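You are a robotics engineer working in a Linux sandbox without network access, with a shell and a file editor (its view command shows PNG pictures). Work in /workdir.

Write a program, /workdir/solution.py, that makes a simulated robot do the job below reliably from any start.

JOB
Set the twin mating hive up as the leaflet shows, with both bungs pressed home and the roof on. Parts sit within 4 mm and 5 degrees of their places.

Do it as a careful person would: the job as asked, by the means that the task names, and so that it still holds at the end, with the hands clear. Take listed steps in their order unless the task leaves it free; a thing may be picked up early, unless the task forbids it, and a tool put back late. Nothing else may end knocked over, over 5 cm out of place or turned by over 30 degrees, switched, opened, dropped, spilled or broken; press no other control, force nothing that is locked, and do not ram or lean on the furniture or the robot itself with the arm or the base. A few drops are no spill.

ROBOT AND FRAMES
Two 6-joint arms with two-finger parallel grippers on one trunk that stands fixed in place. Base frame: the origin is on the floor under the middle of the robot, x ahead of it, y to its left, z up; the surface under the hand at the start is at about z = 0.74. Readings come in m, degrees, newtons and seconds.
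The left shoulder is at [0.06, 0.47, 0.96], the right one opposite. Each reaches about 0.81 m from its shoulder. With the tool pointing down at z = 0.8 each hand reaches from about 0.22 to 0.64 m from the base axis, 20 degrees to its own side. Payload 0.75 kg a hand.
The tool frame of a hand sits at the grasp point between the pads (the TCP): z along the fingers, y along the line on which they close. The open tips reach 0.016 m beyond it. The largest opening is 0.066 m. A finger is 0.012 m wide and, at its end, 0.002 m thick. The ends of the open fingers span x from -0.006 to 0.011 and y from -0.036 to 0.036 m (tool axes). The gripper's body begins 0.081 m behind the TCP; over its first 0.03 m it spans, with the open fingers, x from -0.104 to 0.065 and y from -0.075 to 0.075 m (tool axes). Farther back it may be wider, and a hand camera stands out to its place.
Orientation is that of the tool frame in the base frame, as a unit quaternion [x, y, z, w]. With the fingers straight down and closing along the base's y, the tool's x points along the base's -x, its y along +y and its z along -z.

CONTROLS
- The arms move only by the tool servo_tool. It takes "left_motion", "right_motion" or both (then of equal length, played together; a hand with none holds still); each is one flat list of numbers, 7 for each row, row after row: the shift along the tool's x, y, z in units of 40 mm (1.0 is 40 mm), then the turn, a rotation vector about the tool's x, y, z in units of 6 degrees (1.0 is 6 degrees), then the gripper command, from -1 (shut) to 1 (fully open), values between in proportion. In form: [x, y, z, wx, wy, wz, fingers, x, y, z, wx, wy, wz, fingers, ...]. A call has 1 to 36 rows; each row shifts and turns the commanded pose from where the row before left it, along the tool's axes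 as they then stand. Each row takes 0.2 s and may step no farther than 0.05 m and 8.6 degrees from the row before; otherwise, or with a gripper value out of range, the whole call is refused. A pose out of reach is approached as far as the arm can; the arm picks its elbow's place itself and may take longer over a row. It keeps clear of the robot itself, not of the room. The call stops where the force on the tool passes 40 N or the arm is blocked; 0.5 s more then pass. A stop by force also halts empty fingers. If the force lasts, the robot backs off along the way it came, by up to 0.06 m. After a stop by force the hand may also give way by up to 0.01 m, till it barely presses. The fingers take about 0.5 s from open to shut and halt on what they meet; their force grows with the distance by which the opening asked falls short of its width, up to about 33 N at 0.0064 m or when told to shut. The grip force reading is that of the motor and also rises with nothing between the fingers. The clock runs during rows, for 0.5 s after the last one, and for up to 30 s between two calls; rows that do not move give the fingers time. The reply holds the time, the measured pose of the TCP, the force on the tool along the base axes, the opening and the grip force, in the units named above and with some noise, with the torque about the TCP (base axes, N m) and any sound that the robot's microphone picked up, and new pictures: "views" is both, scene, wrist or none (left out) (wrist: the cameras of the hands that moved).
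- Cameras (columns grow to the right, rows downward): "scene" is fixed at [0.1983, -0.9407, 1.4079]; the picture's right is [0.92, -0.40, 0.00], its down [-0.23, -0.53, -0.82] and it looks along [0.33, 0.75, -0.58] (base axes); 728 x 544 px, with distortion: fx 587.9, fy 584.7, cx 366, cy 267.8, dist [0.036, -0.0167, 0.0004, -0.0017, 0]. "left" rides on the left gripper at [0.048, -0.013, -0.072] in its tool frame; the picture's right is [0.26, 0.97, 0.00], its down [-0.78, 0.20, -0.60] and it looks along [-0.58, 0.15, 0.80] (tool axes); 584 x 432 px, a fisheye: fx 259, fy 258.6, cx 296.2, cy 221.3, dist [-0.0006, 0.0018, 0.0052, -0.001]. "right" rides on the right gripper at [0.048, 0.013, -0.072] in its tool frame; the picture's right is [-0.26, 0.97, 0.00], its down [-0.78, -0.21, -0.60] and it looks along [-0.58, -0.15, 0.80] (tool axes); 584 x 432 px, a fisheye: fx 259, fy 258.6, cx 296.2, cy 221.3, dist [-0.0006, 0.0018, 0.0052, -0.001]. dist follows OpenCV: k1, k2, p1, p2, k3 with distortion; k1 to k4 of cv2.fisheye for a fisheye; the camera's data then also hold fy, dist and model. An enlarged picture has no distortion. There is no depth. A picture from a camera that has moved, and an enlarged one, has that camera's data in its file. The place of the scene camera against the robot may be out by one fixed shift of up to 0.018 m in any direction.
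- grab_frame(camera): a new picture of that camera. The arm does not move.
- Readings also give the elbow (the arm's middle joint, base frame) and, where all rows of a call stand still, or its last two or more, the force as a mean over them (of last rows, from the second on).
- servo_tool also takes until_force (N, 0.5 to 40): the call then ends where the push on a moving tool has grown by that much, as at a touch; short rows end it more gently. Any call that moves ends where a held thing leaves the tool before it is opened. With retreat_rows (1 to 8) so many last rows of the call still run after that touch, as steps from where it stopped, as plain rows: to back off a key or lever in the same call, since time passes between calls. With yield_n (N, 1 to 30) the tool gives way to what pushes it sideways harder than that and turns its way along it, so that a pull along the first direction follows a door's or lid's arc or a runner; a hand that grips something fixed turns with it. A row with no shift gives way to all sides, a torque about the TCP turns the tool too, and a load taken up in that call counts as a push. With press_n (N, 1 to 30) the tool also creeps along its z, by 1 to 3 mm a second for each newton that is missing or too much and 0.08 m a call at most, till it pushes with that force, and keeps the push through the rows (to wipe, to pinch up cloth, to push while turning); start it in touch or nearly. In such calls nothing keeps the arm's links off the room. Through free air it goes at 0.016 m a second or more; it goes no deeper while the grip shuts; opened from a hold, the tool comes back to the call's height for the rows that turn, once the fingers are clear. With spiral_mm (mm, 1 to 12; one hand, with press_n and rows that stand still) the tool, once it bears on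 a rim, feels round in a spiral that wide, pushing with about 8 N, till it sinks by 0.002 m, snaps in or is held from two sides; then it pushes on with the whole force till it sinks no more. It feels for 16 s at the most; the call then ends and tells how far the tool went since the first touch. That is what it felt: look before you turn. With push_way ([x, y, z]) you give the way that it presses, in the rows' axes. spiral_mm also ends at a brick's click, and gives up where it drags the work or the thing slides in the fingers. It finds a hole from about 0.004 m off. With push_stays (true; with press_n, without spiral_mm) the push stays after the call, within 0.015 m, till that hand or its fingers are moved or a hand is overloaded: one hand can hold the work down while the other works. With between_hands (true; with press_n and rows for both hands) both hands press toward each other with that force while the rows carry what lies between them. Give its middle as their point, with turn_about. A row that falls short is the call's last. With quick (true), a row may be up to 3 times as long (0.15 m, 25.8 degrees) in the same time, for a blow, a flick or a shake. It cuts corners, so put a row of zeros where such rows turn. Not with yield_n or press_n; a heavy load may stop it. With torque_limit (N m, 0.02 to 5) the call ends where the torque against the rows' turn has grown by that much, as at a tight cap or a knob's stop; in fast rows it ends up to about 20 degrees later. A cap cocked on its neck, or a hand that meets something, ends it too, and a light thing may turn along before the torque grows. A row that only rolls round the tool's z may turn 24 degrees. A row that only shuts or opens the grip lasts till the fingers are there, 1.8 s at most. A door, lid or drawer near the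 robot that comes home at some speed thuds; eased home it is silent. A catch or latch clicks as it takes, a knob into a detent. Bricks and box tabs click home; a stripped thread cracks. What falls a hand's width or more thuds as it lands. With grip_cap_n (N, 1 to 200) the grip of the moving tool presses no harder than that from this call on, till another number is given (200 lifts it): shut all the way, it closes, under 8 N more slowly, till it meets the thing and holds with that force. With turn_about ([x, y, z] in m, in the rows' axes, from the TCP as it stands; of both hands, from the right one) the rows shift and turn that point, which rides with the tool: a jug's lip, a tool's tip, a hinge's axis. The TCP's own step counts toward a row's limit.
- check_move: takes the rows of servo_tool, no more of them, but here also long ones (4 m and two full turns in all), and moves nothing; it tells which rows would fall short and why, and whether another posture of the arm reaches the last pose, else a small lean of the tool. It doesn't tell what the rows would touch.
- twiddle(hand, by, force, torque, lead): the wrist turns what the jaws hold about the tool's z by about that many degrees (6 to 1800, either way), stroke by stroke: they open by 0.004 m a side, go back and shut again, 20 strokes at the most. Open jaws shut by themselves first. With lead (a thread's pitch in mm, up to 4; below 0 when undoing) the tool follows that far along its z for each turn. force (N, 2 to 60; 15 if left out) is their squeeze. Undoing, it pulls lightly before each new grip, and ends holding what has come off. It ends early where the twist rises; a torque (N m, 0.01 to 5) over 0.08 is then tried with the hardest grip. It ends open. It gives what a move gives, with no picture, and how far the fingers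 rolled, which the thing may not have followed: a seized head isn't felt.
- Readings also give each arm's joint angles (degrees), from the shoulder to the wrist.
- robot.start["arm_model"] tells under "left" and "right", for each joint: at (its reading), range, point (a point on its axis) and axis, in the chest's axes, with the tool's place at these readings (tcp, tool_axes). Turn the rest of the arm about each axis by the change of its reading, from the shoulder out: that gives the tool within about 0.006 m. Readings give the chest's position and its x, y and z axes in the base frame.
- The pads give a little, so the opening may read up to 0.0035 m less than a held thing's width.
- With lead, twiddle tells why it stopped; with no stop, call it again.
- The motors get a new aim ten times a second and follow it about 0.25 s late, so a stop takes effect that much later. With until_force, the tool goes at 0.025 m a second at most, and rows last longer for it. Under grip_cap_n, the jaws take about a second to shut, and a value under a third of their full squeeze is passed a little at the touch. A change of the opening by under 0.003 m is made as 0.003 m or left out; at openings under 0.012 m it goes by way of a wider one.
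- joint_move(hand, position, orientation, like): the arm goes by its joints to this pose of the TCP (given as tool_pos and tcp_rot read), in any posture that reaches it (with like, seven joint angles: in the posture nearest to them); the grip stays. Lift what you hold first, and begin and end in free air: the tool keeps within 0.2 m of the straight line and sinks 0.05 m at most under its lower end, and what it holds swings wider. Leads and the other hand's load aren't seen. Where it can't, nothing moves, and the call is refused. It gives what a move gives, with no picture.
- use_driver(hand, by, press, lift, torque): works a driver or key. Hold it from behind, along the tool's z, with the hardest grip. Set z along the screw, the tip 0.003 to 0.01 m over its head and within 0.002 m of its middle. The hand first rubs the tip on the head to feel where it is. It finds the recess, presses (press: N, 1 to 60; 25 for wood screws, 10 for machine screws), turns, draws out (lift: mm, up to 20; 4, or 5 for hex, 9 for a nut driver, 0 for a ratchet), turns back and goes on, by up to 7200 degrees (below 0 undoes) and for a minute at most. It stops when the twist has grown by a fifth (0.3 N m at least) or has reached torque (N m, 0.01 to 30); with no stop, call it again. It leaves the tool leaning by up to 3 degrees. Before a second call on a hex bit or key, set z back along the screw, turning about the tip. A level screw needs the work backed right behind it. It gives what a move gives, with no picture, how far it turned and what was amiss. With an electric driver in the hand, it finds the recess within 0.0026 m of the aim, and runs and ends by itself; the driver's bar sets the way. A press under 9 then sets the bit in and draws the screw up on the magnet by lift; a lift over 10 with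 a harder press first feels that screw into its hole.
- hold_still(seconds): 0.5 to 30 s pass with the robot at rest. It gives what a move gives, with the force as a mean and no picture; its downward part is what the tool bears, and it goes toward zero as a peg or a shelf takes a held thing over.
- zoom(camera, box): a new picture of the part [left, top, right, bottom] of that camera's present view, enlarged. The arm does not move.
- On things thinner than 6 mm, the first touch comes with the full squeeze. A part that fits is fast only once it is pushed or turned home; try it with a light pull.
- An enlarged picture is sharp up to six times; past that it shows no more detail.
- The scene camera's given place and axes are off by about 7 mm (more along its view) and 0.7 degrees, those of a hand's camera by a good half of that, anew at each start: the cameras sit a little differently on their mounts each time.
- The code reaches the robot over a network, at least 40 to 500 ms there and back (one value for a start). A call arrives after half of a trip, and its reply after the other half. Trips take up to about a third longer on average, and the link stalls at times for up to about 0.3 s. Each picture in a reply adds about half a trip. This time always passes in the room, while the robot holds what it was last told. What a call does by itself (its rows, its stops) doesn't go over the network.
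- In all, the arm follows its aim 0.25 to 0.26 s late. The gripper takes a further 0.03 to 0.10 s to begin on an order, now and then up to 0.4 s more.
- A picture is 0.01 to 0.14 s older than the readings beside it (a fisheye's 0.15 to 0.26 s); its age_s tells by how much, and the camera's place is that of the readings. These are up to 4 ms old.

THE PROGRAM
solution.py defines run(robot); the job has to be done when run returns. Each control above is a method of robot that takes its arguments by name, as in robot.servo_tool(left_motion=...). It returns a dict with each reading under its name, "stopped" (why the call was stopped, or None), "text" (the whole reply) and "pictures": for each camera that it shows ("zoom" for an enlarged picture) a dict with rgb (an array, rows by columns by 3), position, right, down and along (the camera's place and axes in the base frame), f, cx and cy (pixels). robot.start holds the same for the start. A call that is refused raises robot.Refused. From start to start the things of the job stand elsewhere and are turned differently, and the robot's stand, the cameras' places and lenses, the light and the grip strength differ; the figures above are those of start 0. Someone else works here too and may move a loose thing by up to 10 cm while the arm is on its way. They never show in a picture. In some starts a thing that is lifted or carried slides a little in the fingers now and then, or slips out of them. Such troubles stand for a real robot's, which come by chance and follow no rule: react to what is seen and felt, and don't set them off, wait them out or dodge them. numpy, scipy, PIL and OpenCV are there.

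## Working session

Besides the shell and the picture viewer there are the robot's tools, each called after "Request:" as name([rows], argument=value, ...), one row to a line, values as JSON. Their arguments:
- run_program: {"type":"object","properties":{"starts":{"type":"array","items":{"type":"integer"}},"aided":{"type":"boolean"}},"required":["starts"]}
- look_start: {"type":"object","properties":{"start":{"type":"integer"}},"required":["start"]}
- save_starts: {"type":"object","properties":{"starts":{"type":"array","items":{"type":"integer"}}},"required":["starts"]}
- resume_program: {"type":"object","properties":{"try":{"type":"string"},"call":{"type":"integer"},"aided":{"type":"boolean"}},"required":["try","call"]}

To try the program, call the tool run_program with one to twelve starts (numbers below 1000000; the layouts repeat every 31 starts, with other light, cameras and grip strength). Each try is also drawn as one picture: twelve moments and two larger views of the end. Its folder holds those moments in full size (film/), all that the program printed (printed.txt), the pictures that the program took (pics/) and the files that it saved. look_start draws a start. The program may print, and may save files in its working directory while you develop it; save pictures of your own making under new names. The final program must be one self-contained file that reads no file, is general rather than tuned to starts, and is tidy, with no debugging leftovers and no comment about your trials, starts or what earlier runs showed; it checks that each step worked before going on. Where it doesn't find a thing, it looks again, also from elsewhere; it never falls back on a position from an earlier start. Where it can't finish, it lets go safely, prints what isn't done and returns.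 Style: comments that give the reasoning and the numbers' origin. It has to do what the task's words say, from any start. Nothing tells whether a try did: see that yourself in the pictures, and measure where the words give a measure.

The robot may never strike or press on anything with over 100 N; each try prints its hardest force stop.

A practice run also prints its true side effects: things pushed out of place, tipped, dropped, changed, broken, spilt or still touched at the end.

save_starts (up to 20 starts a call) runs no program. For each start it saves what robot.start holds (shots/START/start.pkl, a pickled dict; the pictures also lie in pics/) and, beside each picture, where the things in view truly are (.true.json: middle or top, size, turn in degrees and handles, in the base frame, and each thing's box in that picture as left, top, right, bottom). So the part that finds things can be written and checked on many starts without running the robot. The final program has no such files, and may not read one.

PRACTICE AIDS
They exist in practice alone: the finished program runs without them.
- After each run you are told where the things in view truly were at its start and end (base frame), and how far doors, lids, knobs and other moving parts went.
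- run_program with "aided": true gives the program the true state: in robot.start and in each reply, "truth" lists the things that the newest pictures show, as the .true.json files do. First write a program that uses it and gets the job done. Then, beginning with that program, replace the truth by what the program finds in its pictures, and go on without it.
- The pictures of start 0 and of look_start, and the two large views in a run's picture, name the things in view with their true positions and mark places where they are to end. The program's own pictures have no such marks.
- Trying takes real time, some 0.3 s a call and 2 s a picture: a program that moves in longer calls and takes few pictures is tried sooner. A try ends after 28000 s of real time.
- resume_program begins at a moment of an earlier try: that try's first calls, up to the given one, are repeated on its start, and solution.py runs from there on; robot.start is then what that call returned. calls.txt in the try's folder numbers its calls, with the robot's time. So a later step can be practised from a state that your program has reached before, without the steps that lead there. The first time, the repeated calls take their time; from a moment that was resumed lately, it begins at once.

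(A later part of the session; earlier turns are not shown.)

```bash
cd /workdir; cat src/75_seeking.py src/80_handling.py
```

```text
# ---------------------------------------------------------------------------------------------
# Looking about with the hands' cameras.
# ---------------------------------------------------------------------------------------------

class Seeker(Mover):
    def view_from(self, hand, target, distance, preferred):
        """A free hand pose whose camera looks at a point from near a direction, or None."""
        count, rng = 1500, self.rng
        R = (turn(2, rng.uniform(-np.pi, np.pi, count)) @ turn(0, np.pi + rng.uniform(0.1, 1.0, count))
             @ turn(2, rng.uniform(-np.pi, np.pi, count)))
        cameras = pose(R, target - distance * R[:, :, 2])
        tools = cameras @ inverse(self.nodes[f"{hand} camera"].local)
        angles = solve(tools, hand)
        cost = strain(angles) + 0.3 * abs(angles[:, [3, 5]]).sum(1) - 4 * R[:, :, 2] @ unit(preferred)
        best = np.argsort(cost)[:60]
        room = clearance(tools[best], self.hand_probes(self.arms[hand].opening), self.solids(self.around()))
        # Things not yet found are no taller than this, the flask and the leaflet apart.
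        best = best[(room > 0.02) & np.isfinite(cost[best]) & (tools[best, 2, 3] > TABLE_Z + 0.16)]
        return tools[best[0]] if len(best) else None

    def review(self, camera, names):
        """Looks at things; those that are gone become missing."""
        for name, seen in self.look(camera, names).items():
            if seen is False:
                self.lose(name)

    def unseated(self):
        return [name for name in self.around(*ROUGH) if name not in self.seated]

    def look_from(self, hand, tool):
        self.rest(OTHER_HAND[hand])
        self.travel(hand, tool)
        self.look(hand, self.unseated())
        if self.missing:
            self.discover(hand)

    def survey(self):
        """The first look round.  Seeing the same things through all three cameras also ties these together."""
        for hand in HANDS:
            self.rest(hand)
        self.discover("scene")
        for hand, (x, y) in itertools.product(HANDS, ((0.45, 0.35), (0.5, 0.08))):
            self.look_from(hand, self.view_from(hand, np.array([x, -y * SIDE[hand], 0.76]), 0.36, [0.6, 0.2 * SIDE[hand], -1]))

    def in_view(self, view, spots, bodies, widest):
        seen = apply(inverse(view), spots)
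        shown = np.flatnonzero(unit(seen)[:, 2] > np.cos(widest))
        return shown[trace(bodies, view, seen[shown] / seen[shown, 2:])[0] > seen[shown, 2] - 0.01]

    def seek(self, wanted, views=8):
        """Looks for things through the scene camera, then from wherever a hand sees most of what is left."""
        for hand in HANDS:
            self.rest(hand)
        self.discover("scene")
        low, high = self.bench_span(SURE_BENCH)
        spots = BENCH_GRID[::2, ::2].reshape(-1, 3) + 0.01 * UP
        spots = spots[((spots[:, :2] > low) & (spots[:, :2] < high)).all(1) & (spots[:, 0] < 0.8)]
        odds, things = np.ones(len(spots)), self.solids(self.around())
        for place, _ in self.missing.values():
            if place is not None:
                odds += 60 * np.exp(-0.5 * (np.linalg.norm((spots - place)[:, :2], axis=1) / 0.08) ** 2)
        odds[self.in_view(self.pose("scene camera"), spots, self.bodies(), 0.55)] *= 0.2
        for _ in range(views):
            if not any(name in self.missing for name in wanted):
                return
            choices = []
            for target, hand in itertools.product(self.rng.choice(spots, 10, p=odds / odds.sum()), HANDS):
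                tool = None if self.arms[hand].load else self.view_from(hand, target, 0.3, self.rng.normal(size=3) - 2 * UP)
                if tool is not None:
                    view = tool @ self.nodes[f"{hand} camera"].local
                    shown = self.in_view(view, spots, things + self.hand_bodies(tool, self.arms[hand].opening)[:2], 0.55)
                    choices.append((hand, tool, shown[np.linalg.norm(spots[shown] - view[:3, 3], axis=1) < 0.42]))
            if choices:
                hand, tool, shown = max(choices, key=lambda choice: odds[choice[2]].sum())
                odds[shown] *= 0.15
                self.look_from(hand, tool)


# ---------------------------------------------------------------------------------------------
# Taking hold of things, putting them aside, and passing them from hand to hand.  Ways to do so
# are compared by a cost; an easy hold costs about 2.
# ---------------------------------------------------------------------------------------------

BACK_OFF = 0.05             # a hand comes and goes this far along its fingers
LINE_UP = 9 * MM            # the height of a hand is good to about 5 mm
SQUEEZE = 0.005             # the opening may read 3.5 mm less than a held thing's width, known to 1.5 mm
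REGRASP, IN_THE_WAY = 16, 25        # putting a thing down to take it anew; putting another aside first
NO_ROOM = 60                        # taking a thing for which the hand reaches no free spot

Plan = collections.namedtuple("Plan", "cost hand name grip tool width")


def leaning(rng, count):
    """Random attitudes of a hand that points down, leaning towards its camera or away from it."""
    return pose(turn(2, rng.uniform(-np.pi, np.pi, count)) @ turn(1, np.pi - rng.uniform(0, 62 * DEG, count))
                @ turn(2, rng.choice((0, np.pi), count) + rng.normal(size=count) * 12 * DEG))


class Handler(Seeker):
    def __init__(self, robot):
        super().__init__(robot)
        self.grips = {kind: Grips(kind, self.shapes[kind], self.robot_shapes) for kind in PINCHES}
        self.tried, self.keep_clear = [], []

    # ---- rating holds ----

    def loose(self, *without):
        """The things that could be put aside."""
        return [name for name in self.around(*without) if kind_of(name) in RESTS and name not in self.seated]

    def reach_cost(self, hand, *tools):
        """The strain of passing through several stacks of tool poses, one after the other."""
        angles = np.array([solve(stack, hand) for stack in tools])
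        swing = abs(angles - angles[0]).max((0, -1))
        return strain(angles).max(0) + np.where(swing < 60 * DEG, (swing / (40 * DEG)) ** 2, np.inf)

    def rooms_for(self, tools, opening, names):
        """The hand's least clearances from the bench and from some things, on its way to these poses."""
        probes, solids = self.hand_probes(opening), self.solids(names)
        return np.min([clearances(tools @ shift(z=-back), probes, solids) for back in (0, 0.02, BACK_OFF)], axis=0)

    def rate(self, hand, tools, openings, lift, names, loose=()):
        """The cost of each tool pose among some things, and of the straight way up from there."""
        cost = self.reach_cost(hand, tools, shift(z=lift) @ tools, tools @ shift(z=-BACK_OFF))
        openings, movable = np.broadcast_to(openings, cost.shape), np.array([[name in loose] for name in (None, *names)])
        for opening in np.unique(openings[np.isfinite(cost)]):
            some = np.flatnonzero(np.isfinite(cost) & (openings == opening))
            rooms = self.rooms_for(tools[some], opening, names)
            cost[some] += np.where(rooms > np.where(movable, MM, -2 * MM), (np.maximum(6 * MM - rooms, 0) / (4 * MM)) ** 2,
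                                   np.where(movable, IN_THE_WAY, np.inf)).sum(0)
        # The hand's camera sees most from above.
        return cost + 0.5 * (1 - tools[:, 2, 0]) + 0.7 * (1 + tools[:, 2, 2])

    def lift_for(self, name):
        """How far a thing has to rise to be free of all round it."""
        lifts = np.array([0.025, 0.04, 0.06, 0.08, 0.1, 0.12])
        probes = self.load_probes(name, np.eye(4))
        room = clearance(pose(p=np.outer(lifts, UP)) @ self.pose(name), probes, self.solids(self.around(name)))
        return lifts[np.argmax(room > min(0.012, room.max() - MM))]

    def plan_taking(self, name, values=None, loose=()):
        """The best way to take a thing; values tell for each hand what each hold costs from then on."""
        grips, M, lift, plans = self.grips[kind_of(name)], self.pose(name), self.lift_for(name), []
        for hand in HANDS:
            cost = grips.costs + (0 if values is None else values[hand])
            some = np.flatnonzero(np.isfinite(cost))
            cost[some] += self.rate(hand, M @ grips.tools[some], grips.widths[some] + 0.01, lift, self.around(name), loose)
            # A hold that was used on this thing before has not done the job.
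            for plan in self.tried:
                if (plan.hand, plan.name) == (hand, name):
                    distance, angle = gap(plan.tool, grips.tools)
                    cost += 3 * np.exp(-distance / 0.03 - angle / (30 * DEG))
            best = np.argmin(cost)
            plans.append(Plan(cost[best], hand, name, best, grips.tools[best], grips.widths[best]))
        return min(plans, key=lambda plan: plan.cost)

    def in_the_way(self, tool, opening, loose):
        """The loose things that a hand would touch on its way to a pose; that way is noted to be kept clear."""
        points = apply(np.array([tool, tool @ shift(z=-BACK_OFF)]), self.hand_probes(opening)[:, :3]).reshape(-1, 3)
        blockers = [name for name, room in zip(loose, self.rooms_for(tool, opening, loose)[1:]) if room <= MM]
        if blockers:
            self.keep_clear.append(footprint(points[points[:, 2] < points[:, 2].min() + 0.09]))
        return blockers

    def pick_up(self, plan, pinned=()):
        """Takes a thing as planned, or else the first thing that has to be put aside for that."""
        if not np.isfinite(plan.cost):
            return self.draw_out(plan.name)
        pinned = (*pinned, plan.name)
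        blockers = self.in_the_way(self.pose(plan.name) @ plan.tool, plan.width + 0.01, self.loose(*pinned))
        if blockers and plan.cost >= IN_THE_WAY:
            self.pick_up_any(blockers, pinned)
        else:
            self.take(plan)

    def pick_up_any(self, names, pinned=()):
        self.pick_up(min((self.plan_clearing(name, pinned) for name in names), key=lambda plan: plan.cost), pinned)

    # ---- one hand ----

    def inspect(self, hand, name, *more):
        """Looks through the hand's camera at a thing, and at others if they show."""
        gone = [other for other, seen in self.look(hand, [*more, name]).items() if seen is False and other not in FIXTURES]
        for other in gone:
            if other in self.around():
                self.lose(other)
        if gone:
            raise Trouble(f"the {gone[0]} is not where it was")

    def neighbours(self, name):
        """What may have been moved into the way, or helps to tell where the hand is."""
        return [other for other in self.unseated()
                if other != name and ground_gap(self.footprint(name), self.footprint(other)) < 0.1]

    def reach_for(self, hand, name, tool, width):
        """Brings the open fingers round a thing, correcting by what the hand's camera shows."""
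        # The fingers open as far as leaves equal room inside and outside of them.
        openings = np.minimum(width + np.array([0.026, 0.02, 0.015, 0.01]), FULL_OPENING)
        rooms = [min(self.rooms_for(self.pose(name) @ tool, opening, self.around(name)).min(), (opening - width) / 2)
                 for opening in openings]
        self.set_opening(hand, openings[np.argmax(rooms)])
        self.travel(hand, self.pose(name) @ tool @ shift(z=-BACK_OFF))
        before = self.pose(name)
        self.inspect(hand, name, *self.neighbours(name))
        if gap(before @ tool, self.pose(name) @ tool)[0] > 0.02:
            raise Trouble(f"the {name} has moved")
        self.glide(hand, self.pose(name) @ tool @ shift(z=-0.02))
        self.inspect(hand, name)
        self.settle(hand, self.pose(name) @ tool @ shift(z=-0.02), 2 * MM)
        self.glide(hand, self.pose(name) @ tool, CREEP)
        if np.linalg.norm(self.miss(hand, self.pose(name) @ tool)[0]) > 0.012:
            raise Trouble(f"the {hand} hand does not get round the {name}")
        self.settle(hand, self.pose(name) @ tool, 1.8 * MM, CREEP, tries=3, height=2 * MM)

    def grip(self, hand, name, grip):
        """Shuts the fingers on a thing; it then lies centred between them and flat against their pads."""
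        arm, grips = self.arms[hand], self.grips[kind_of(name)]
        tool, width = grips.tools[grip], grips.widths[grip]
        self.set_opening(hand, 0)
        if not max(width - SQUEEZE, MM) < arm.opening < width + 3 * MM:
            raise Trouble(f"the {hand} hand missed the {name}")
        about = pose(p=PINCH)
        off = difference(about, inverse(self.pose(hand)) @ self.pose(name) @ tool @ about) * [1, 0, 1, 0, 1, 0]
        held = about @ motion(off) @ inverse(about) @ inverse(tool)
        own = adjoint(inverse(held) @ about)
        self.add(name, hand, held, own @ spread([1.5, 0.5, 1.5], [2, 2.5, 2]) @ own.T, self.nodes[name].shape)
        self.nodes[name].play = own @ spread([3, 0.3, 3], [1.5, 5, 1.5]) @ own.T
        arm.load, arm.width = name, width

    def take(self, plan):
        hand, lift = plan.hand, self.lift_for(plan.name)
        self.tried.append(plan)
        self.rest(OTHER_HAND[hand])
        self.reach_for(hand, plan.name, plan.tool, plan.width)
        self.grip(hand, plan.name, plan.grip)
        self.rise(hand, lift)
        self.check_load(hand)

    def holds(self, hand):
        arm = self.arms[hand]
        return arm.opening > max(arm.width - SQUEEZE, MM)

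    def check_load(self, hand):
        if not self.holds(hand):
            raise Trouble(f"the {self.arms[hand].load} slipped out of the {hand} hand")
        self.inspect(hand, self.arms[hand].load)

    def withdraw(self, hand, opening):
        """Opens the fingers and draws them back along themselves."""
        self.set_opening(hand, opening)
        self.glide(hand, self.pose(hand) @ shift(z=-0.02), CREEP)
        self.glide(hand, self.pose(hand) @ shift(z=0.02 - BACK_OFF), afresh=True)
        self.anchor(hand)

    def let_go(self, hand, parent=None, leeway=0.009):
        arm = self.arms[hand]
        name, arm.load = arm.load, None
        self.attach(name, parent)
        self.loosen(name, spread(1.5, 1.5))
        self.nodes[name].play = FREE_PLAY
        if parent is None and self.pose(name)[2, 2] > 0.98 and self.pose(name)[2, 3] < TABLE_Z + 0.012:
            self.level(name)
        self.withdraw(hand, arm.width + leeway)

    # ---- with a fingertip ----

    def touch_down(self, hand, name, tool, force):
        """Sets the shut fingers down on a thing, at a pose in its frame."""
        self.set_opening(hand, 0)
        self.travel(hand, shift(z=0.025) @ self.pose(name) @ tool)
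        self.inspect(hand, name)
        self.settle(hand, shift(z=LINE_UP) @ self.pose(name) @ tool, 2 * MM, point=FINGERTIP)
        self.glide(hand, self.pose(name) @ tool, CREEP, FINGERTIP)
        self.press(hand, force, rows=12)

    def draw_out(self, name):
        """Draws a thing that no hand can take over the bench by a fingertip: nearer, and into the open."""
        rng, shape, M, others = self.rng, self.nodes[name].shape, self.pose(name), self.around(name)
        eye, rays = self.middle(name) + UP, np.c_[rng.normal(size=(30000, 2)) * 0.012, -np.ones(30000)]
        nearness = shape.cast(apply(inverse(M), eye), rays @ M[:3, :3])[0]
        spots = eye + rays[nearness > 0] / nearness[nearness > 0, None]
        # The thing does not tip over where the finger bears on it low down and well inside its foot.
        hull = apply(M, shape.hull)
        inside = -ground_gap(footprint(hull[hull[:, 2] < hull[:, 2].min() + 3 * MM]), footprint(spots[:, None]))
        tipping = np.maximum(0.7 * (spots[:, 2] - hull[:, 2].min()) + 8 * MM - inside, 0) / MM
        tools = leaning(rng, len(spots)) @ pose(p=-FINGERTIP)
        tools[:, :3, 3] += spots + 3 * MM * UP
        pulls = COMPASS[::6] * 0.07
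        ways = np.maximum(self.footprint(name) + pulls @ COMPASS.T, self.footprint(name))
        gaps = np.min([self.bench_gap(ways)] + [ground_gap(ways, self.footprint(other)) for other in others], axis=0)
        plans = []
        for hand in HANDS:
            cost = self.rate(hand, tools, 0, 0.02, others) + tipping
            best = np.argsort(cost)[:30]
            for pull, room in zip(pulls, gaps):
                total = cost[best] + max(0.02 - room, 0) / 0.005 + rng.uniform(0, 1) + sum(
                    self.rate(hand, pose(p=share * pull) @ tools[best], 0, 0.02, others) for share in (0.5, 1))
                total += np.linalg.norm((eye + pull - shoulder(hand))[:2]) / 0.01
                plans.append((total.min(), hand, tools[best[np.argmin(total)]], pull))
        cost, hand, tool, pull = min(plans, key=lambda plan: plan[0])
        if not np.isfinite(cost):
            raise Trouble(f"no hand can get at the {name}")
        self.rest(OTHER_HAND[hand])
        self.touch_down(hand, name, inverse(M) @ tool, 2)
        self.press(hand, 2, sway=np.outer(np.linspace(0, 1, 20), pull))
        self.rise(hand, 0.05)
        self.set_opening(hand, FULL_OPENING)
        self.lose(name)
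        self.discover(hand)

    # ---- putting things down ----

    def bench_gap(self, prints):
        """How far footprints stay inside the bench's edges."""
        low, high = self.bench_span()
        return (np.r_[high, -low] - prints[..., ::len(COMPASS) // 4]).min(-1)

    def free_spots(self, name, count=9000):
        """Poses at which a thing can be left, and their costs."""
        kind, shape, rng = kind_of(name), self.nodes[name].shape, self.rng
        others, cells = self.around(name), BENCH_GRID[self.bench_seen]
        zones = np.array([self.footprint(other) for other in others] + [zone - 0.008 for zone in self.keep_clear])
        room = ground_gap(footprint(cells[:, None])[:, None], zones).min(1)
        reach = np.min([np.linalg.norm((cells - shoulder(hand))[:, :2], axis=1) for hand in HANDS], axis=0)
        cells = cells[(room > np.sort(shape.high - shape.low)[1] / 2) & (reach < 0.68)]
        R = turn(2, rng.uniform(-np.pi, np.pi, count)) @ turn(0, rng.choice(RESTS.get(kind, (-90, 90)), count) * DEG)
        spots = lying(shape, R, *(rng.choice(cells, count) - R @ shape.centre).T[:2]) if len(cells) else np.zeros((0, 4, 4))
        prints = footprint(apply(spots, shape.hull))
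        gaps = np.min([self.bench_gap(prints) + 0.015] + [ground_gap(prints, zone) for zone in zones], axis=0)
        cells = np.rint((apply(spots, shape.samples)[..., :2] - BENCH_GRID[0, 0, :2]) / 0.01).astype(int)
        bare = self.bench_seen[tuple(np.clip(cells, 0, np.array(self.bench_seen.shape) - 1).T)].mean(0)
        good = (gaps > 0.012) & (bare > 0.7)
        spots, costs = spots[good], (np.maximum(0.05 - gaps[good], 0) / 0.016) ** 2
        # One cover also lies well on the battens of the other.
        for other in self.loose(name):
            if kind == kind_of(other) == "cover" and self.pose(other)[2, 3] < TABLE_Z + 3 * MM:
                stacked = self.pose(other) @ standing(0, 0, shape.high[2], np.arange(24) * 15 * DEG)
                prints = footprint(apply(stacked, shape.hull))
                gaps = np.min([ground_gap(prints, zone) for zone in np.delete(zones, others.index(other), 0)], axis=0)
                spots, costs = np.vstack([spots, stacked[gaps > 0.005]]), np.r_[costs, np.full(np.sum(gaps > 0.005), 5.0)]
        return spots, costs + np.linalg.norm(spots[:, :2, 3] - self.pose(name)[:2, 3], axis=1) / 0.2

    def plan_clearing(self, name, pinned=()):
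        """The best way to take a thing that is only to be put aside."""
        grips, (spots, costs) = self.grips[kind_of(name)], self.free_spots(name)
        some = self.rng.permutation(len(spots))[:300]
        poses = spots[some, None] @ grips.tools
        return self.plan_taking(name, {hand: (strain(solve(poses, hand)) + costs[some, None]).min(0, initial=NO_ROOM)
                                       for hand in HANDS}, self.loose(name, *pinned))

    def choose_spot(self, hand, values):
        """The free spot within the hand's reach from which the thing is best taken again."""
        name = self.arms[hand].load
        grips, (spots, costs) = self.grips[kind_of(name)], self.free_spots(name)
        # A thing that was taken from a higher place may have to drop the last bit, as the hand meets the bench first.
        held, opening = inverse(self.nodes[name].local), self.arms[hand].width + 0.01
        drops = np.clip(-clearance(spots @ held, self.hand_probes(opening), []), 0, 0.025)
        spots[:, 2, 3] += drops
        costs += drops / (3 * MM) + self.rate(hand, spots @ held, opening, 0.04, self.around())
        order = np.argsort(costs)[:min(400, np.isfinite(costs).sum())]
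        spots, costs = spots[order], costs[order]
        if not len(spots):
            raise Trouble(f"there is no room to put the {name} down")
        # First by the arms' reach alone, then exactly for the best few.
        later = np.full(len(spots), 100.0)
        for tilt, taker in itertools.product(np.unique(spots[:, 2, 1].round(1)), HANDS):
            some = np.flatnonzero(spots[:, 2, 1].round(1) == tilt)
            value = grips.costs + (0 if values is None else values[taker])
            holds = np.flatnonzero(grips.off_bench(spots[some[0]]) & np.isfinite(value))
            holds = holds[np.argsort(value[holds] + self.rng.uniform(0, 4, len(holds)))[:120]]
            cost = strain(solve(spots[some, None] @ grips.tools[holds], taker)) + value[holds]
            later[some] = np.minimum(later[some], cost.min(1, initial=np.inf))

        def total(index):
            with self.imagining({name: spots[index]}):
                return costs[index] + min(self.plan_taking(name, values).cost, 100)

        return spots[min(np.argsort(costs + later)[:5], key=total)]

    def put_down(self, hand, values=None):
        name = self.arms[hand].load
        spot = self.choose_spot(hand, values)

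        def aim(height):
            return shift(z=height) @ spot @ inverse(self.nodes[name].local)

        self.rest(OTHER_HAND[hand])
        self.travel(hand, aim(0.04))
        self.inspect(hand, name, *self.neighbours(name))
        self.glide(hand, aim(0.012))
        self.settle(hand, aim(0.012), 4 * MM, tries=2)
        self.glide(hand, aim(0.002), CREEP)
        self.press(hand, 2)
        self.let_go(hand, leeway=0.014)
        self.inspect(hand, name)

    def put_down_blind(self, hand):
        """Puts down a thing of which it is not known how it lies in the fingers."""
        name = self.arms[hand].load
        tool = self.choose_spot(hand, None) @ inverse(self.nodes[name].local)
        self.travel(hand, shift(z=self.nodes[name].shape.radius) @ tool)
        self.press(hand, 2, rows=30)
        self.let_go(hand, leeway=0.03)
        self.lose(name)

    # ---- two hands ----

    def meeting(self, giver, held, tool):
        """Where in the air a thing is best passed on, and the cost; held and tool are the two holds."""
        count, taker = 4000, OTHER_HAND[giver]
        places = self.rng.uniform((0.26, -0.16, 0.98), (0.42, 0.16, 1.08), (count, 3))
        given = pose(Rotation.random(count, self.rng).as_matrix(), places)
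        M = given @ inverse(held)
        tools = {giver: given, taker: M @ tool}
        cost = sum(self.reach_cost(hand, stack, stack @ shift(z=-BACK_OFF)) + abs(solve(stack, hand)[:, 3:]).sum(1) / 6
                   for hand, stack in tools.items())
        # Each wrist stays on its own side and over the thing, and the thing hangs as upright as it can.
        left, right = (apply(tools[hand], -HAND_LENGTH * UP) for hand in HANDS)
        cost += 1 - M[:, 2, 2] + np.where((left[:, 1] - right[:, 1] > 0.24) & (np.minimum(left, right)[:, 2] > 0.98), 0, np.inf)
        return M[np.argmin(cost)], cost.min()

    def passing_costs(self, giver, values):
        """The cost of handing a thing over, for each hold of the taker's."""
        arm = self.arms[giver]
        grips, held = self.grips[kind_of(arm.load)], inverse(self.nodes[arm.load].local)
        return values[OTHER_HAND[giver]] + grips.costs + passing_cost(grips.beside(held[None], np.array([arm.width]))[0])

    def pass_on(self, giver, costs):
        taker, arm = OTHER_HAND[giver], self.arms[giver]
        name = arm.load
        grips, held = self.grips[kind_of(name)], inverse(self.nodes[name].local)
        plans = [(*self.meeting(giver, held, grips.tools[grip]), grip) for grip in np.argsort(costs)[:25]]
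        M, cost, grip = min(plans, key=lambda plan: plan[1] + costs[plan[2]])
        if not np.isfinite(cost + costs[grip]):
            raise Trouble(f"the {name} cannot be handed over")
        self.rest(taker)
        self.travel(giver, M @ held)
        self.check_load(giver)
        self.reach_for(taker, name, grips.tools[grip], grips.widths[grip])
        self.grip(taker, name, grip)
        arm.load = None
        self.withdraw(giver, arm.width + 0.016)
        self.check_load(taker)
        self.rest(giver)
```

```bash
cd /workdir; cat src/85_fitting.py src/90_job.py
```

```text
# ---------------------------------------------------------------------------------------------
# Setting the parts into the hive.
# ---------------------------------------------------------------------------------------------

# A part goes through one or two narrows on its way down.  For each: the height over its seat at
# which it would first touch, the height by which it is through, the level of the edge that has to
# enter, and how exactly that is lined up (mm).
NARROWS = {
    "divider": [(105, 85, 0, 0.8)],
    "feeder": [(86, 60, 0, 2.5), (13, 0, 73, 1)],
    "frame": [(96, 70, 0, 2.5), (13, 0, 83, 1)],
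    "slide": [(32, 0, 0, 0.8)],
    "cover": [(4.5, 0, 0, 1)],
    "bung": [(6, 0, 0, 0.8)],
    "roof": [(21, 0, 0, 1.2)],
}

Seat = collections.namedtuple("Seat", "base local")


class Fitter(Handler):
    def seat_pose(self, seat):
        return self.pose(seat.base) @ seat.local

    def free_seats(self, kind):
        seats = [Seat("hive", M) for M in SEATS[kind]]
        if kind == "bung":
            # A bung follows its cover's hole: its 6 mm stem goes into a board whose top is at 10 mm.
            seats = [Seat(name, shift(z=4 * MM)) for name in self.seated if kind_of(name) == "cover"]
        taken = [self.seat_pose(seat)[:3, 3] for name, seat in self.seated.items() if kind_of(name) == kind]
        return [seat for seat in seats if all(np.linalg.norm(self.seat_pose(seat)[:3, 3] - place) > 0.01 for place in taken)]

    def setting_costs(self, hand, kind, tools, widths, names, loose=()):
        """For each hold the cost of its best free seat, and that seat."""
        # Any turn of a bung is as good as another: its holds cover them all, a single hold needs them all.
        turns = likenesses(kind)[:1 if kind == "bung" and len(tools) > 1 else None]
        seats = [Seat(base, local @ turned) for base, local in self.free_seats(kind) for turned in turns]
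        # Beside a frame there is little room for the fingers; it may drop the last bit.
        raised = shift(z=3 * MM * (kind in ("frame", "feeder")))
        costs = np.array([self.rate(hand, raised @ self.seat_pose(seat) @ tools, widths + 0.003, HOVER[kind], names, loose)
                          for seat in seats])
        return costs.min(0), [seats[index] for index in costs.argmin(0)]

    def values(self, kind, loose=()):
        """For each hand and hold: what it still costs to get a part into a seat; and the best such setting."""
        grips, values, settings = self.grips[kind], {}, []
        names = [name for name in self.around() if kind_of(name) != kind or name in self.seated]
        tools, widths = grips.tools[grips.fit], grips.widths[grips.fit]
        for hand in HANDS:
            values[hand] = np.full(len(grips.tools), np.inf)
            costs, seats = self.setting_costs(hand, kind, tools, widths, names, loose)
            values[hand][grips.fit], best = costs, np.argmin(costs)
            settings.append((costs[best], self.seat_pose(seats[best]) @ tools[best], widths[best] + 0.003))
        if kind == "bung":
            values = {hand: np.resize(value.reshape(len(likenesses(kind)), -1).min(0), len(value)) for hand, value in values.items()}
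        for _ in range(2):
            values = {hand: np.minimum(values[hand], (grips.passing_costs + values[OTHER_HAND[hand]] + grips.costs).min(1))
                      for hand in HANDS}
        return values, min(settings, key=lambda setting: setting[0])

    def regrasp_cost(self, kind, values):
        """What it costs to go on from a hold by putting the part down on the bench first."""
        grips = self.grips[kind]
        costs = [(value + grips.costs)[grips.off_bench(lying(self.shapes[kind], turn(0, tilt * DEG)))].min()
                 for tilt in RESTS.get(kind, ()) for value in values.values()]
        return REGRASP + min(costs, default=np.inf)

    def fetch(self, kind):
        """Takes a part of a kind, or something that is in its way."""
        values, (cost, *_) = self.values(kind)
        if not np.isfinite(cost):
            cost, tool, opening = self.values(kind, self.loose())[1]
            blockers = self.in_the_way(tool, opening, self.loose())
            if not np.isfinite(cost) or not blockers:
                raise Trouble(f"no hand can reach the place of a {kind}")
            return self.pick_up_any(blockers)
        values = {hand: np.minimum(value, self.regrasp_cost(kind, values)) for hand, value in values.items()}
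        names = [name for name in self.unseated() if kind_of(name) == kind]
        # One that lies amiss in the hive comes first.
        amiss = [name for name in names if ground_gap(self.footprint(name), self.footprint("hive")) < -0.01]
        plans = [self.plan_taking(name, values, self.loose(name)) for name in amiss or names]
        self.pick_up(min(plans, key=lambda plan: plan.cost))

    def deliver(self, hand):
        """Sets a held part in its seat, or else brings it into a better hold."""
        arm = self.arms[hand]
        kind, held = kind_of(arm.load), inverse(self.nodes[arm.load].local)
        (cost,), (seat,) = self.setting_costs(hand, kind, held[None], arm.width, self.around())
        if cost > 8:
            values = self.values(kind)[0]
            passing, regrasp = self.passing_costs(hand, values), self.regrasp_cost(kind, values)
            if passing.min() < min(cost - 3, regrasp):
                return self.pass_on(hand, passing)
            if regrasp < cost or not np.isfinite(cost):
                return self.put_down(hand, values)
        self.set_in(hand, arm.load, seat)

    def off_seat(self, name, seat):
        """A part's shift and turn off a seat; a bung may be turned any way about its axis."""
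        M = self.relative(name, seat.base)[0]
        turned = Rotation.from_matrix(M[:3, :3] @ seat.local[:3, :3].T).as_rotvec()
        return M[:3, 3] - seat.local[:3, 3], turned * [1, 1, kind_of(name) != "bung"]

    def watch(self, hand, name, seat, scene=True):
        """Looks at a held part and its seat together, through the hand's camera and the scene's."""
        bases = sorted({"hive", seat.base}, reverse=True)
        self.inspect(hand, name, *bases)
        if scene:
            self.look("scene", [*bases, name], self.corners(name))

    def aim(self, name, seat, height):
        return shift(z=height) @ self.seat_pose(seat) @ inverse(self.nodes[name].local)

    def line_up(self, hand, name, seat, height, point, within):
        """Moves and looks in turn until a look finds nothing more to correct."""
        for attempt in range(4):
            self.settle(hand, self.aim(name, seat, height), within, point=point)
            self.watch(hand, name, seat, scene=not attempt and within < 2 * MM)
            if self.settle(hand, self.aim(name, seat, height), 1.4 * within, point=point, tries=0, height=7 * MM):
                return

    def lower(self, hand, name, seat, touch, through, point):
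        """Lowers a part through a narrows, lightly pushing and, if it catches, swaying it."""
        def height():
            return self.off_seat(name, seat)[0][2]

        self.glide(hand, self.aim(name, seat, max(touch - 3 * MM, 2 * MM)), CREEP, point)
        if through:
            self.glide(hand, self.aim(name, seat, max(through, height() - 0.012)), CREEP, point)
        else:
            self.press(hand, 3, rows=4 + int(height() / (3 * MM)))
        goal = touch - 7 * MM if through else min(5 * MM, touch / 2)
        for reach in (2, 3.5):
            if height() > goal:
                angles = np.linspace(0, 4 * np.pi, 17)[1:, None]
                circle = np.c_[np.cos(angles), np.sin(angles), 0 * angles] * reach * MM * np.minimum(angles / np.pi, 1)
                self.press(hand, 2, sway=np.vstack([circle, np.zeros(3)]))
        return height() < goal

    def set_in(self, hand, name, seat):
        kind, self.heard = kind_of(name), ""
        self.rest(OTHER_HAND[hand])
        self.travel(hand, self.aim(name, seat, HOVER[kind]))
        self.watch(hand, name, seat, scene=False)
        for touch, through, level, within in NARROWS[kind]:
            point = apply(self.nodes[name].local, level * MM * UP)
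            for _ in range(3):
                self.line_up(hand, name, seat, touch * MM + LINE_UP, point, within * MM)
                if self.lower(hand, name, seat, touch * MM, through * MM, point):
                    break
            else:
                raise Trouble(f"the {name} does not go in")
        if kind == "divider":
            self.glide(hand, self.aim(name, seat, 0.012), CREEP)
            self.press(hand, 4, rows=8)
        self.watch(hand, name, seat)
        self.let_go(hand, seat.base)
        if kind == "bung":
            self.press_home(hand, name)
        self.check_seat(name, seat, (hand, "scene"))

    def press_home(self, hand, name):
        """Pushes on the middle of a bung with shut fingers, as upright as the arm can hold them, until it snaps."""
        self.inspect(hand, name)
        tools = leaning(self.rng, 3000) @ pose(p=-FINGERTIP)
        tools[:, :3, 3] += apply(self.pose(name), self.nodes[name].shape.high * UP)
        cost = self.rate(hand, tools, 0, 0.02, self.around(name)) + 10 * (1 + tools[:, 2, 2]) + gap(self.pose(hand), tools)[1]
        tool = inverse(self.pose(name)) @ tools[np.argmin(cost)]
        for _ in range(3):
            self.touch_down(hand, name, tool, 30)
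            self.rise(hand, 0.03)
            if "snap" in self.heard:
                break
        self.set_opening(hand, 0.05)

    def check_seat(self, name, seat, cameras):
        """Sets the guess that a part has gone home against the guess that it is still where it was left."""
        node = self.nodes[name]
        pictures = [self.shoot(camera, self.corners(name) if camera == "scene" else None) for camera in cameras]
        for picture in pictures:
            self.track(picture, "hive")
        guesses, scores = [(seat.local, spread(0.8, 0.7)), (node.local, spread(3, 3))], []
        for M, cov in guesses:
            self.add(name, seat.base, M, cov, node.shape)
            matches = [self.match(picture, name) for picture in pictures]
            scores.append(np.mean([match.score if match.count >= 25 else NO_EDGE for match in matches]))
        self.add(name, seat.base, *guesses[int(scores[1] > scores[0] + 0.1)], node.shape)
        self.nodes[name].play = FREE_PLAY
        seen = [self.track(picture, name) for picture in pictures]
        off, turned = self.off_seat(name, seat)
        self.seated.pop(name, None)
        if not any(seen):
            self.lose(name)
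            raise Trouble(f"the {name} does not show in its place")
        # The job allows 4 mm and 5 degrees; the rest is left for the error of seeing.
        if np.linalg.norm(off) > 3.5 * MM or abs(off[2]) > 2.2 * MM or np.linalg.norm(turned) > 4 * DEG:
            raise Trouble(f"the {name} does not sit right")
        self.seated[name] = seat


# ---------------------------------------------------------------------------------------------
# The job.  Each step is chosen afresh from what is believed, so after any trouble the program
# only has to get its hands clear and its belief right again.
# ---------------------------------------------------------------------------------------------

PATIENCE = 30           # steps without a part more in its seat


class Builder(Siter):
    def __init__(self, robot):
        super().__init__(robot)
        self.sited, self.sought = False, set()

    def next_kind(self):
        return next((kind for kind in SEATS if self.free_seats(kind)), None)

    def step(self):
        """Does the next thing that is to be done; False once there is none."""
        holder = next((hand for hand in HANDS if self.arms[hand].load), None)
        needed = [name for name in self.missing if name not in (*ROUGH, "slide stand")]
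        if needed and not (holder and "hive" in self.things):
            self.seek(needed)
            if any(name in self.missing for name in needed):
                raise Trouble(f"the {next(name for name in needed if name in self.missing)} is nowhere to be seen")
        elif holder and self.sited and kind_of(self.arms[holder].load) == self.next_kind():
            self.deliver(holder)
        elif holder:
            self.put_down(holder)
        elif self.next_kind():
            self.keep_clear = []
            self.review("scene", [name for name in self.unseated() if name not in FIXTURES])
            if any(name not in (*ROUGH, "slide stand") for name in self.missing):
                return True
            if self.sited:
                self.fetch(self.next_kind())
            else:
                self.sited = not self.move_hive()
        else:
            return False
        return True

    def refit(self, hand):
        """Finds a thing again that has turned or slid between the fingers."""
        name = self.arms[hand].load
        node, picture, about = self.nodes[name], self.shoot(hand), pose(p=PINCH)
        held, guesses = node.local, []
        for angle in sorted(np.arange(-100, 101, 20) * DEG, key=abs):
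            node.local = about @ pose(turn(1, angle)) @ inverse(about) @ held
            match = self.match(picture, name, 6 * node.play)
            if match.count >= 25 and match.support > SURE:
                guesses.append((match.score - 0.2 * abs(angle), match))
        node.local = held
        if guesses:
            match = max(guesses, key=lambda guess: guess[0])[1]
            node.local = self.nodes[f"{hand} camera"].local @ match.seen
            self.loosen(name, 4 * node.play)
            self.absorb(name, match)
        return bool(guesses)

    def recover(self):
        """Gets the hands clear of everything, and finds out what they still hold."""
        self.note(self.robot.hold_still(seconds=0.6))
        for hand, arm in sorted(self.arms.items(), key=lambda item: item[1].load is not None):
            with contextlib.suppress(Trouble):
                if arm.load and not self.holds(hand):
                    name, arm.load = arm.load, None
                    self.attach(name, None)
                    self.lose(name)
                if arm.load == "hive":
                    self.let_go(hand, leeway=0.016)
                elif arm.load:
                    known = self.look(hand, [arm.load])[arm.load] is not False or self.refit(hand)
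                    self.rise(hand, self.lift_for(arm.load))
                    if not known:
                        self.put_down_blind(hand)
                elif abs(arm.angles - arm.resting).max() > 12 * DEG:
                    self.withdraw(hand, max(arm.opening + 0.01, FULL_OPENING * (arm.fingers + 1) / 2))

    def work(self):
        """Goes on step by step until the job is done or stops getting on; returns what was last amiss."""
        best, idle, amiss = 0, 0, None
        while idle < PATIENCE:
            try:
                if not self.step():
                    return None
            except (Trouble, self.robot.Refused) as trouble:
                amiss, idle = str(trouble), idle + 2
                self.recover()
            best, idle = max(best, len(self.seated)), 0 if len(self.seated) > best else idle + 1
        return amiss or "the work did not get on"

    def finish(self):
        """Leaves nothing in the hands and the hands clear."""
        for hand in HANDS:
            with contextlib.suppress(Trouble, self.robot.Refused):
                if self.arms[hand].load:
                    self.put_down(hand)
                self.rest(hand)


def run(robot):
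    builder = Builder(robot)
    builder.survey()
    amiss = builder.work()
    builder.finish()
    if amiss:
        left = [kind for kind, seats in SEATS.items() if sum(kind_of(name) == kind for name in builder.seated) < len(seats)]
        print(f"Not done: {amiss}.  Still to be set: {', '.join(left)}.")
```

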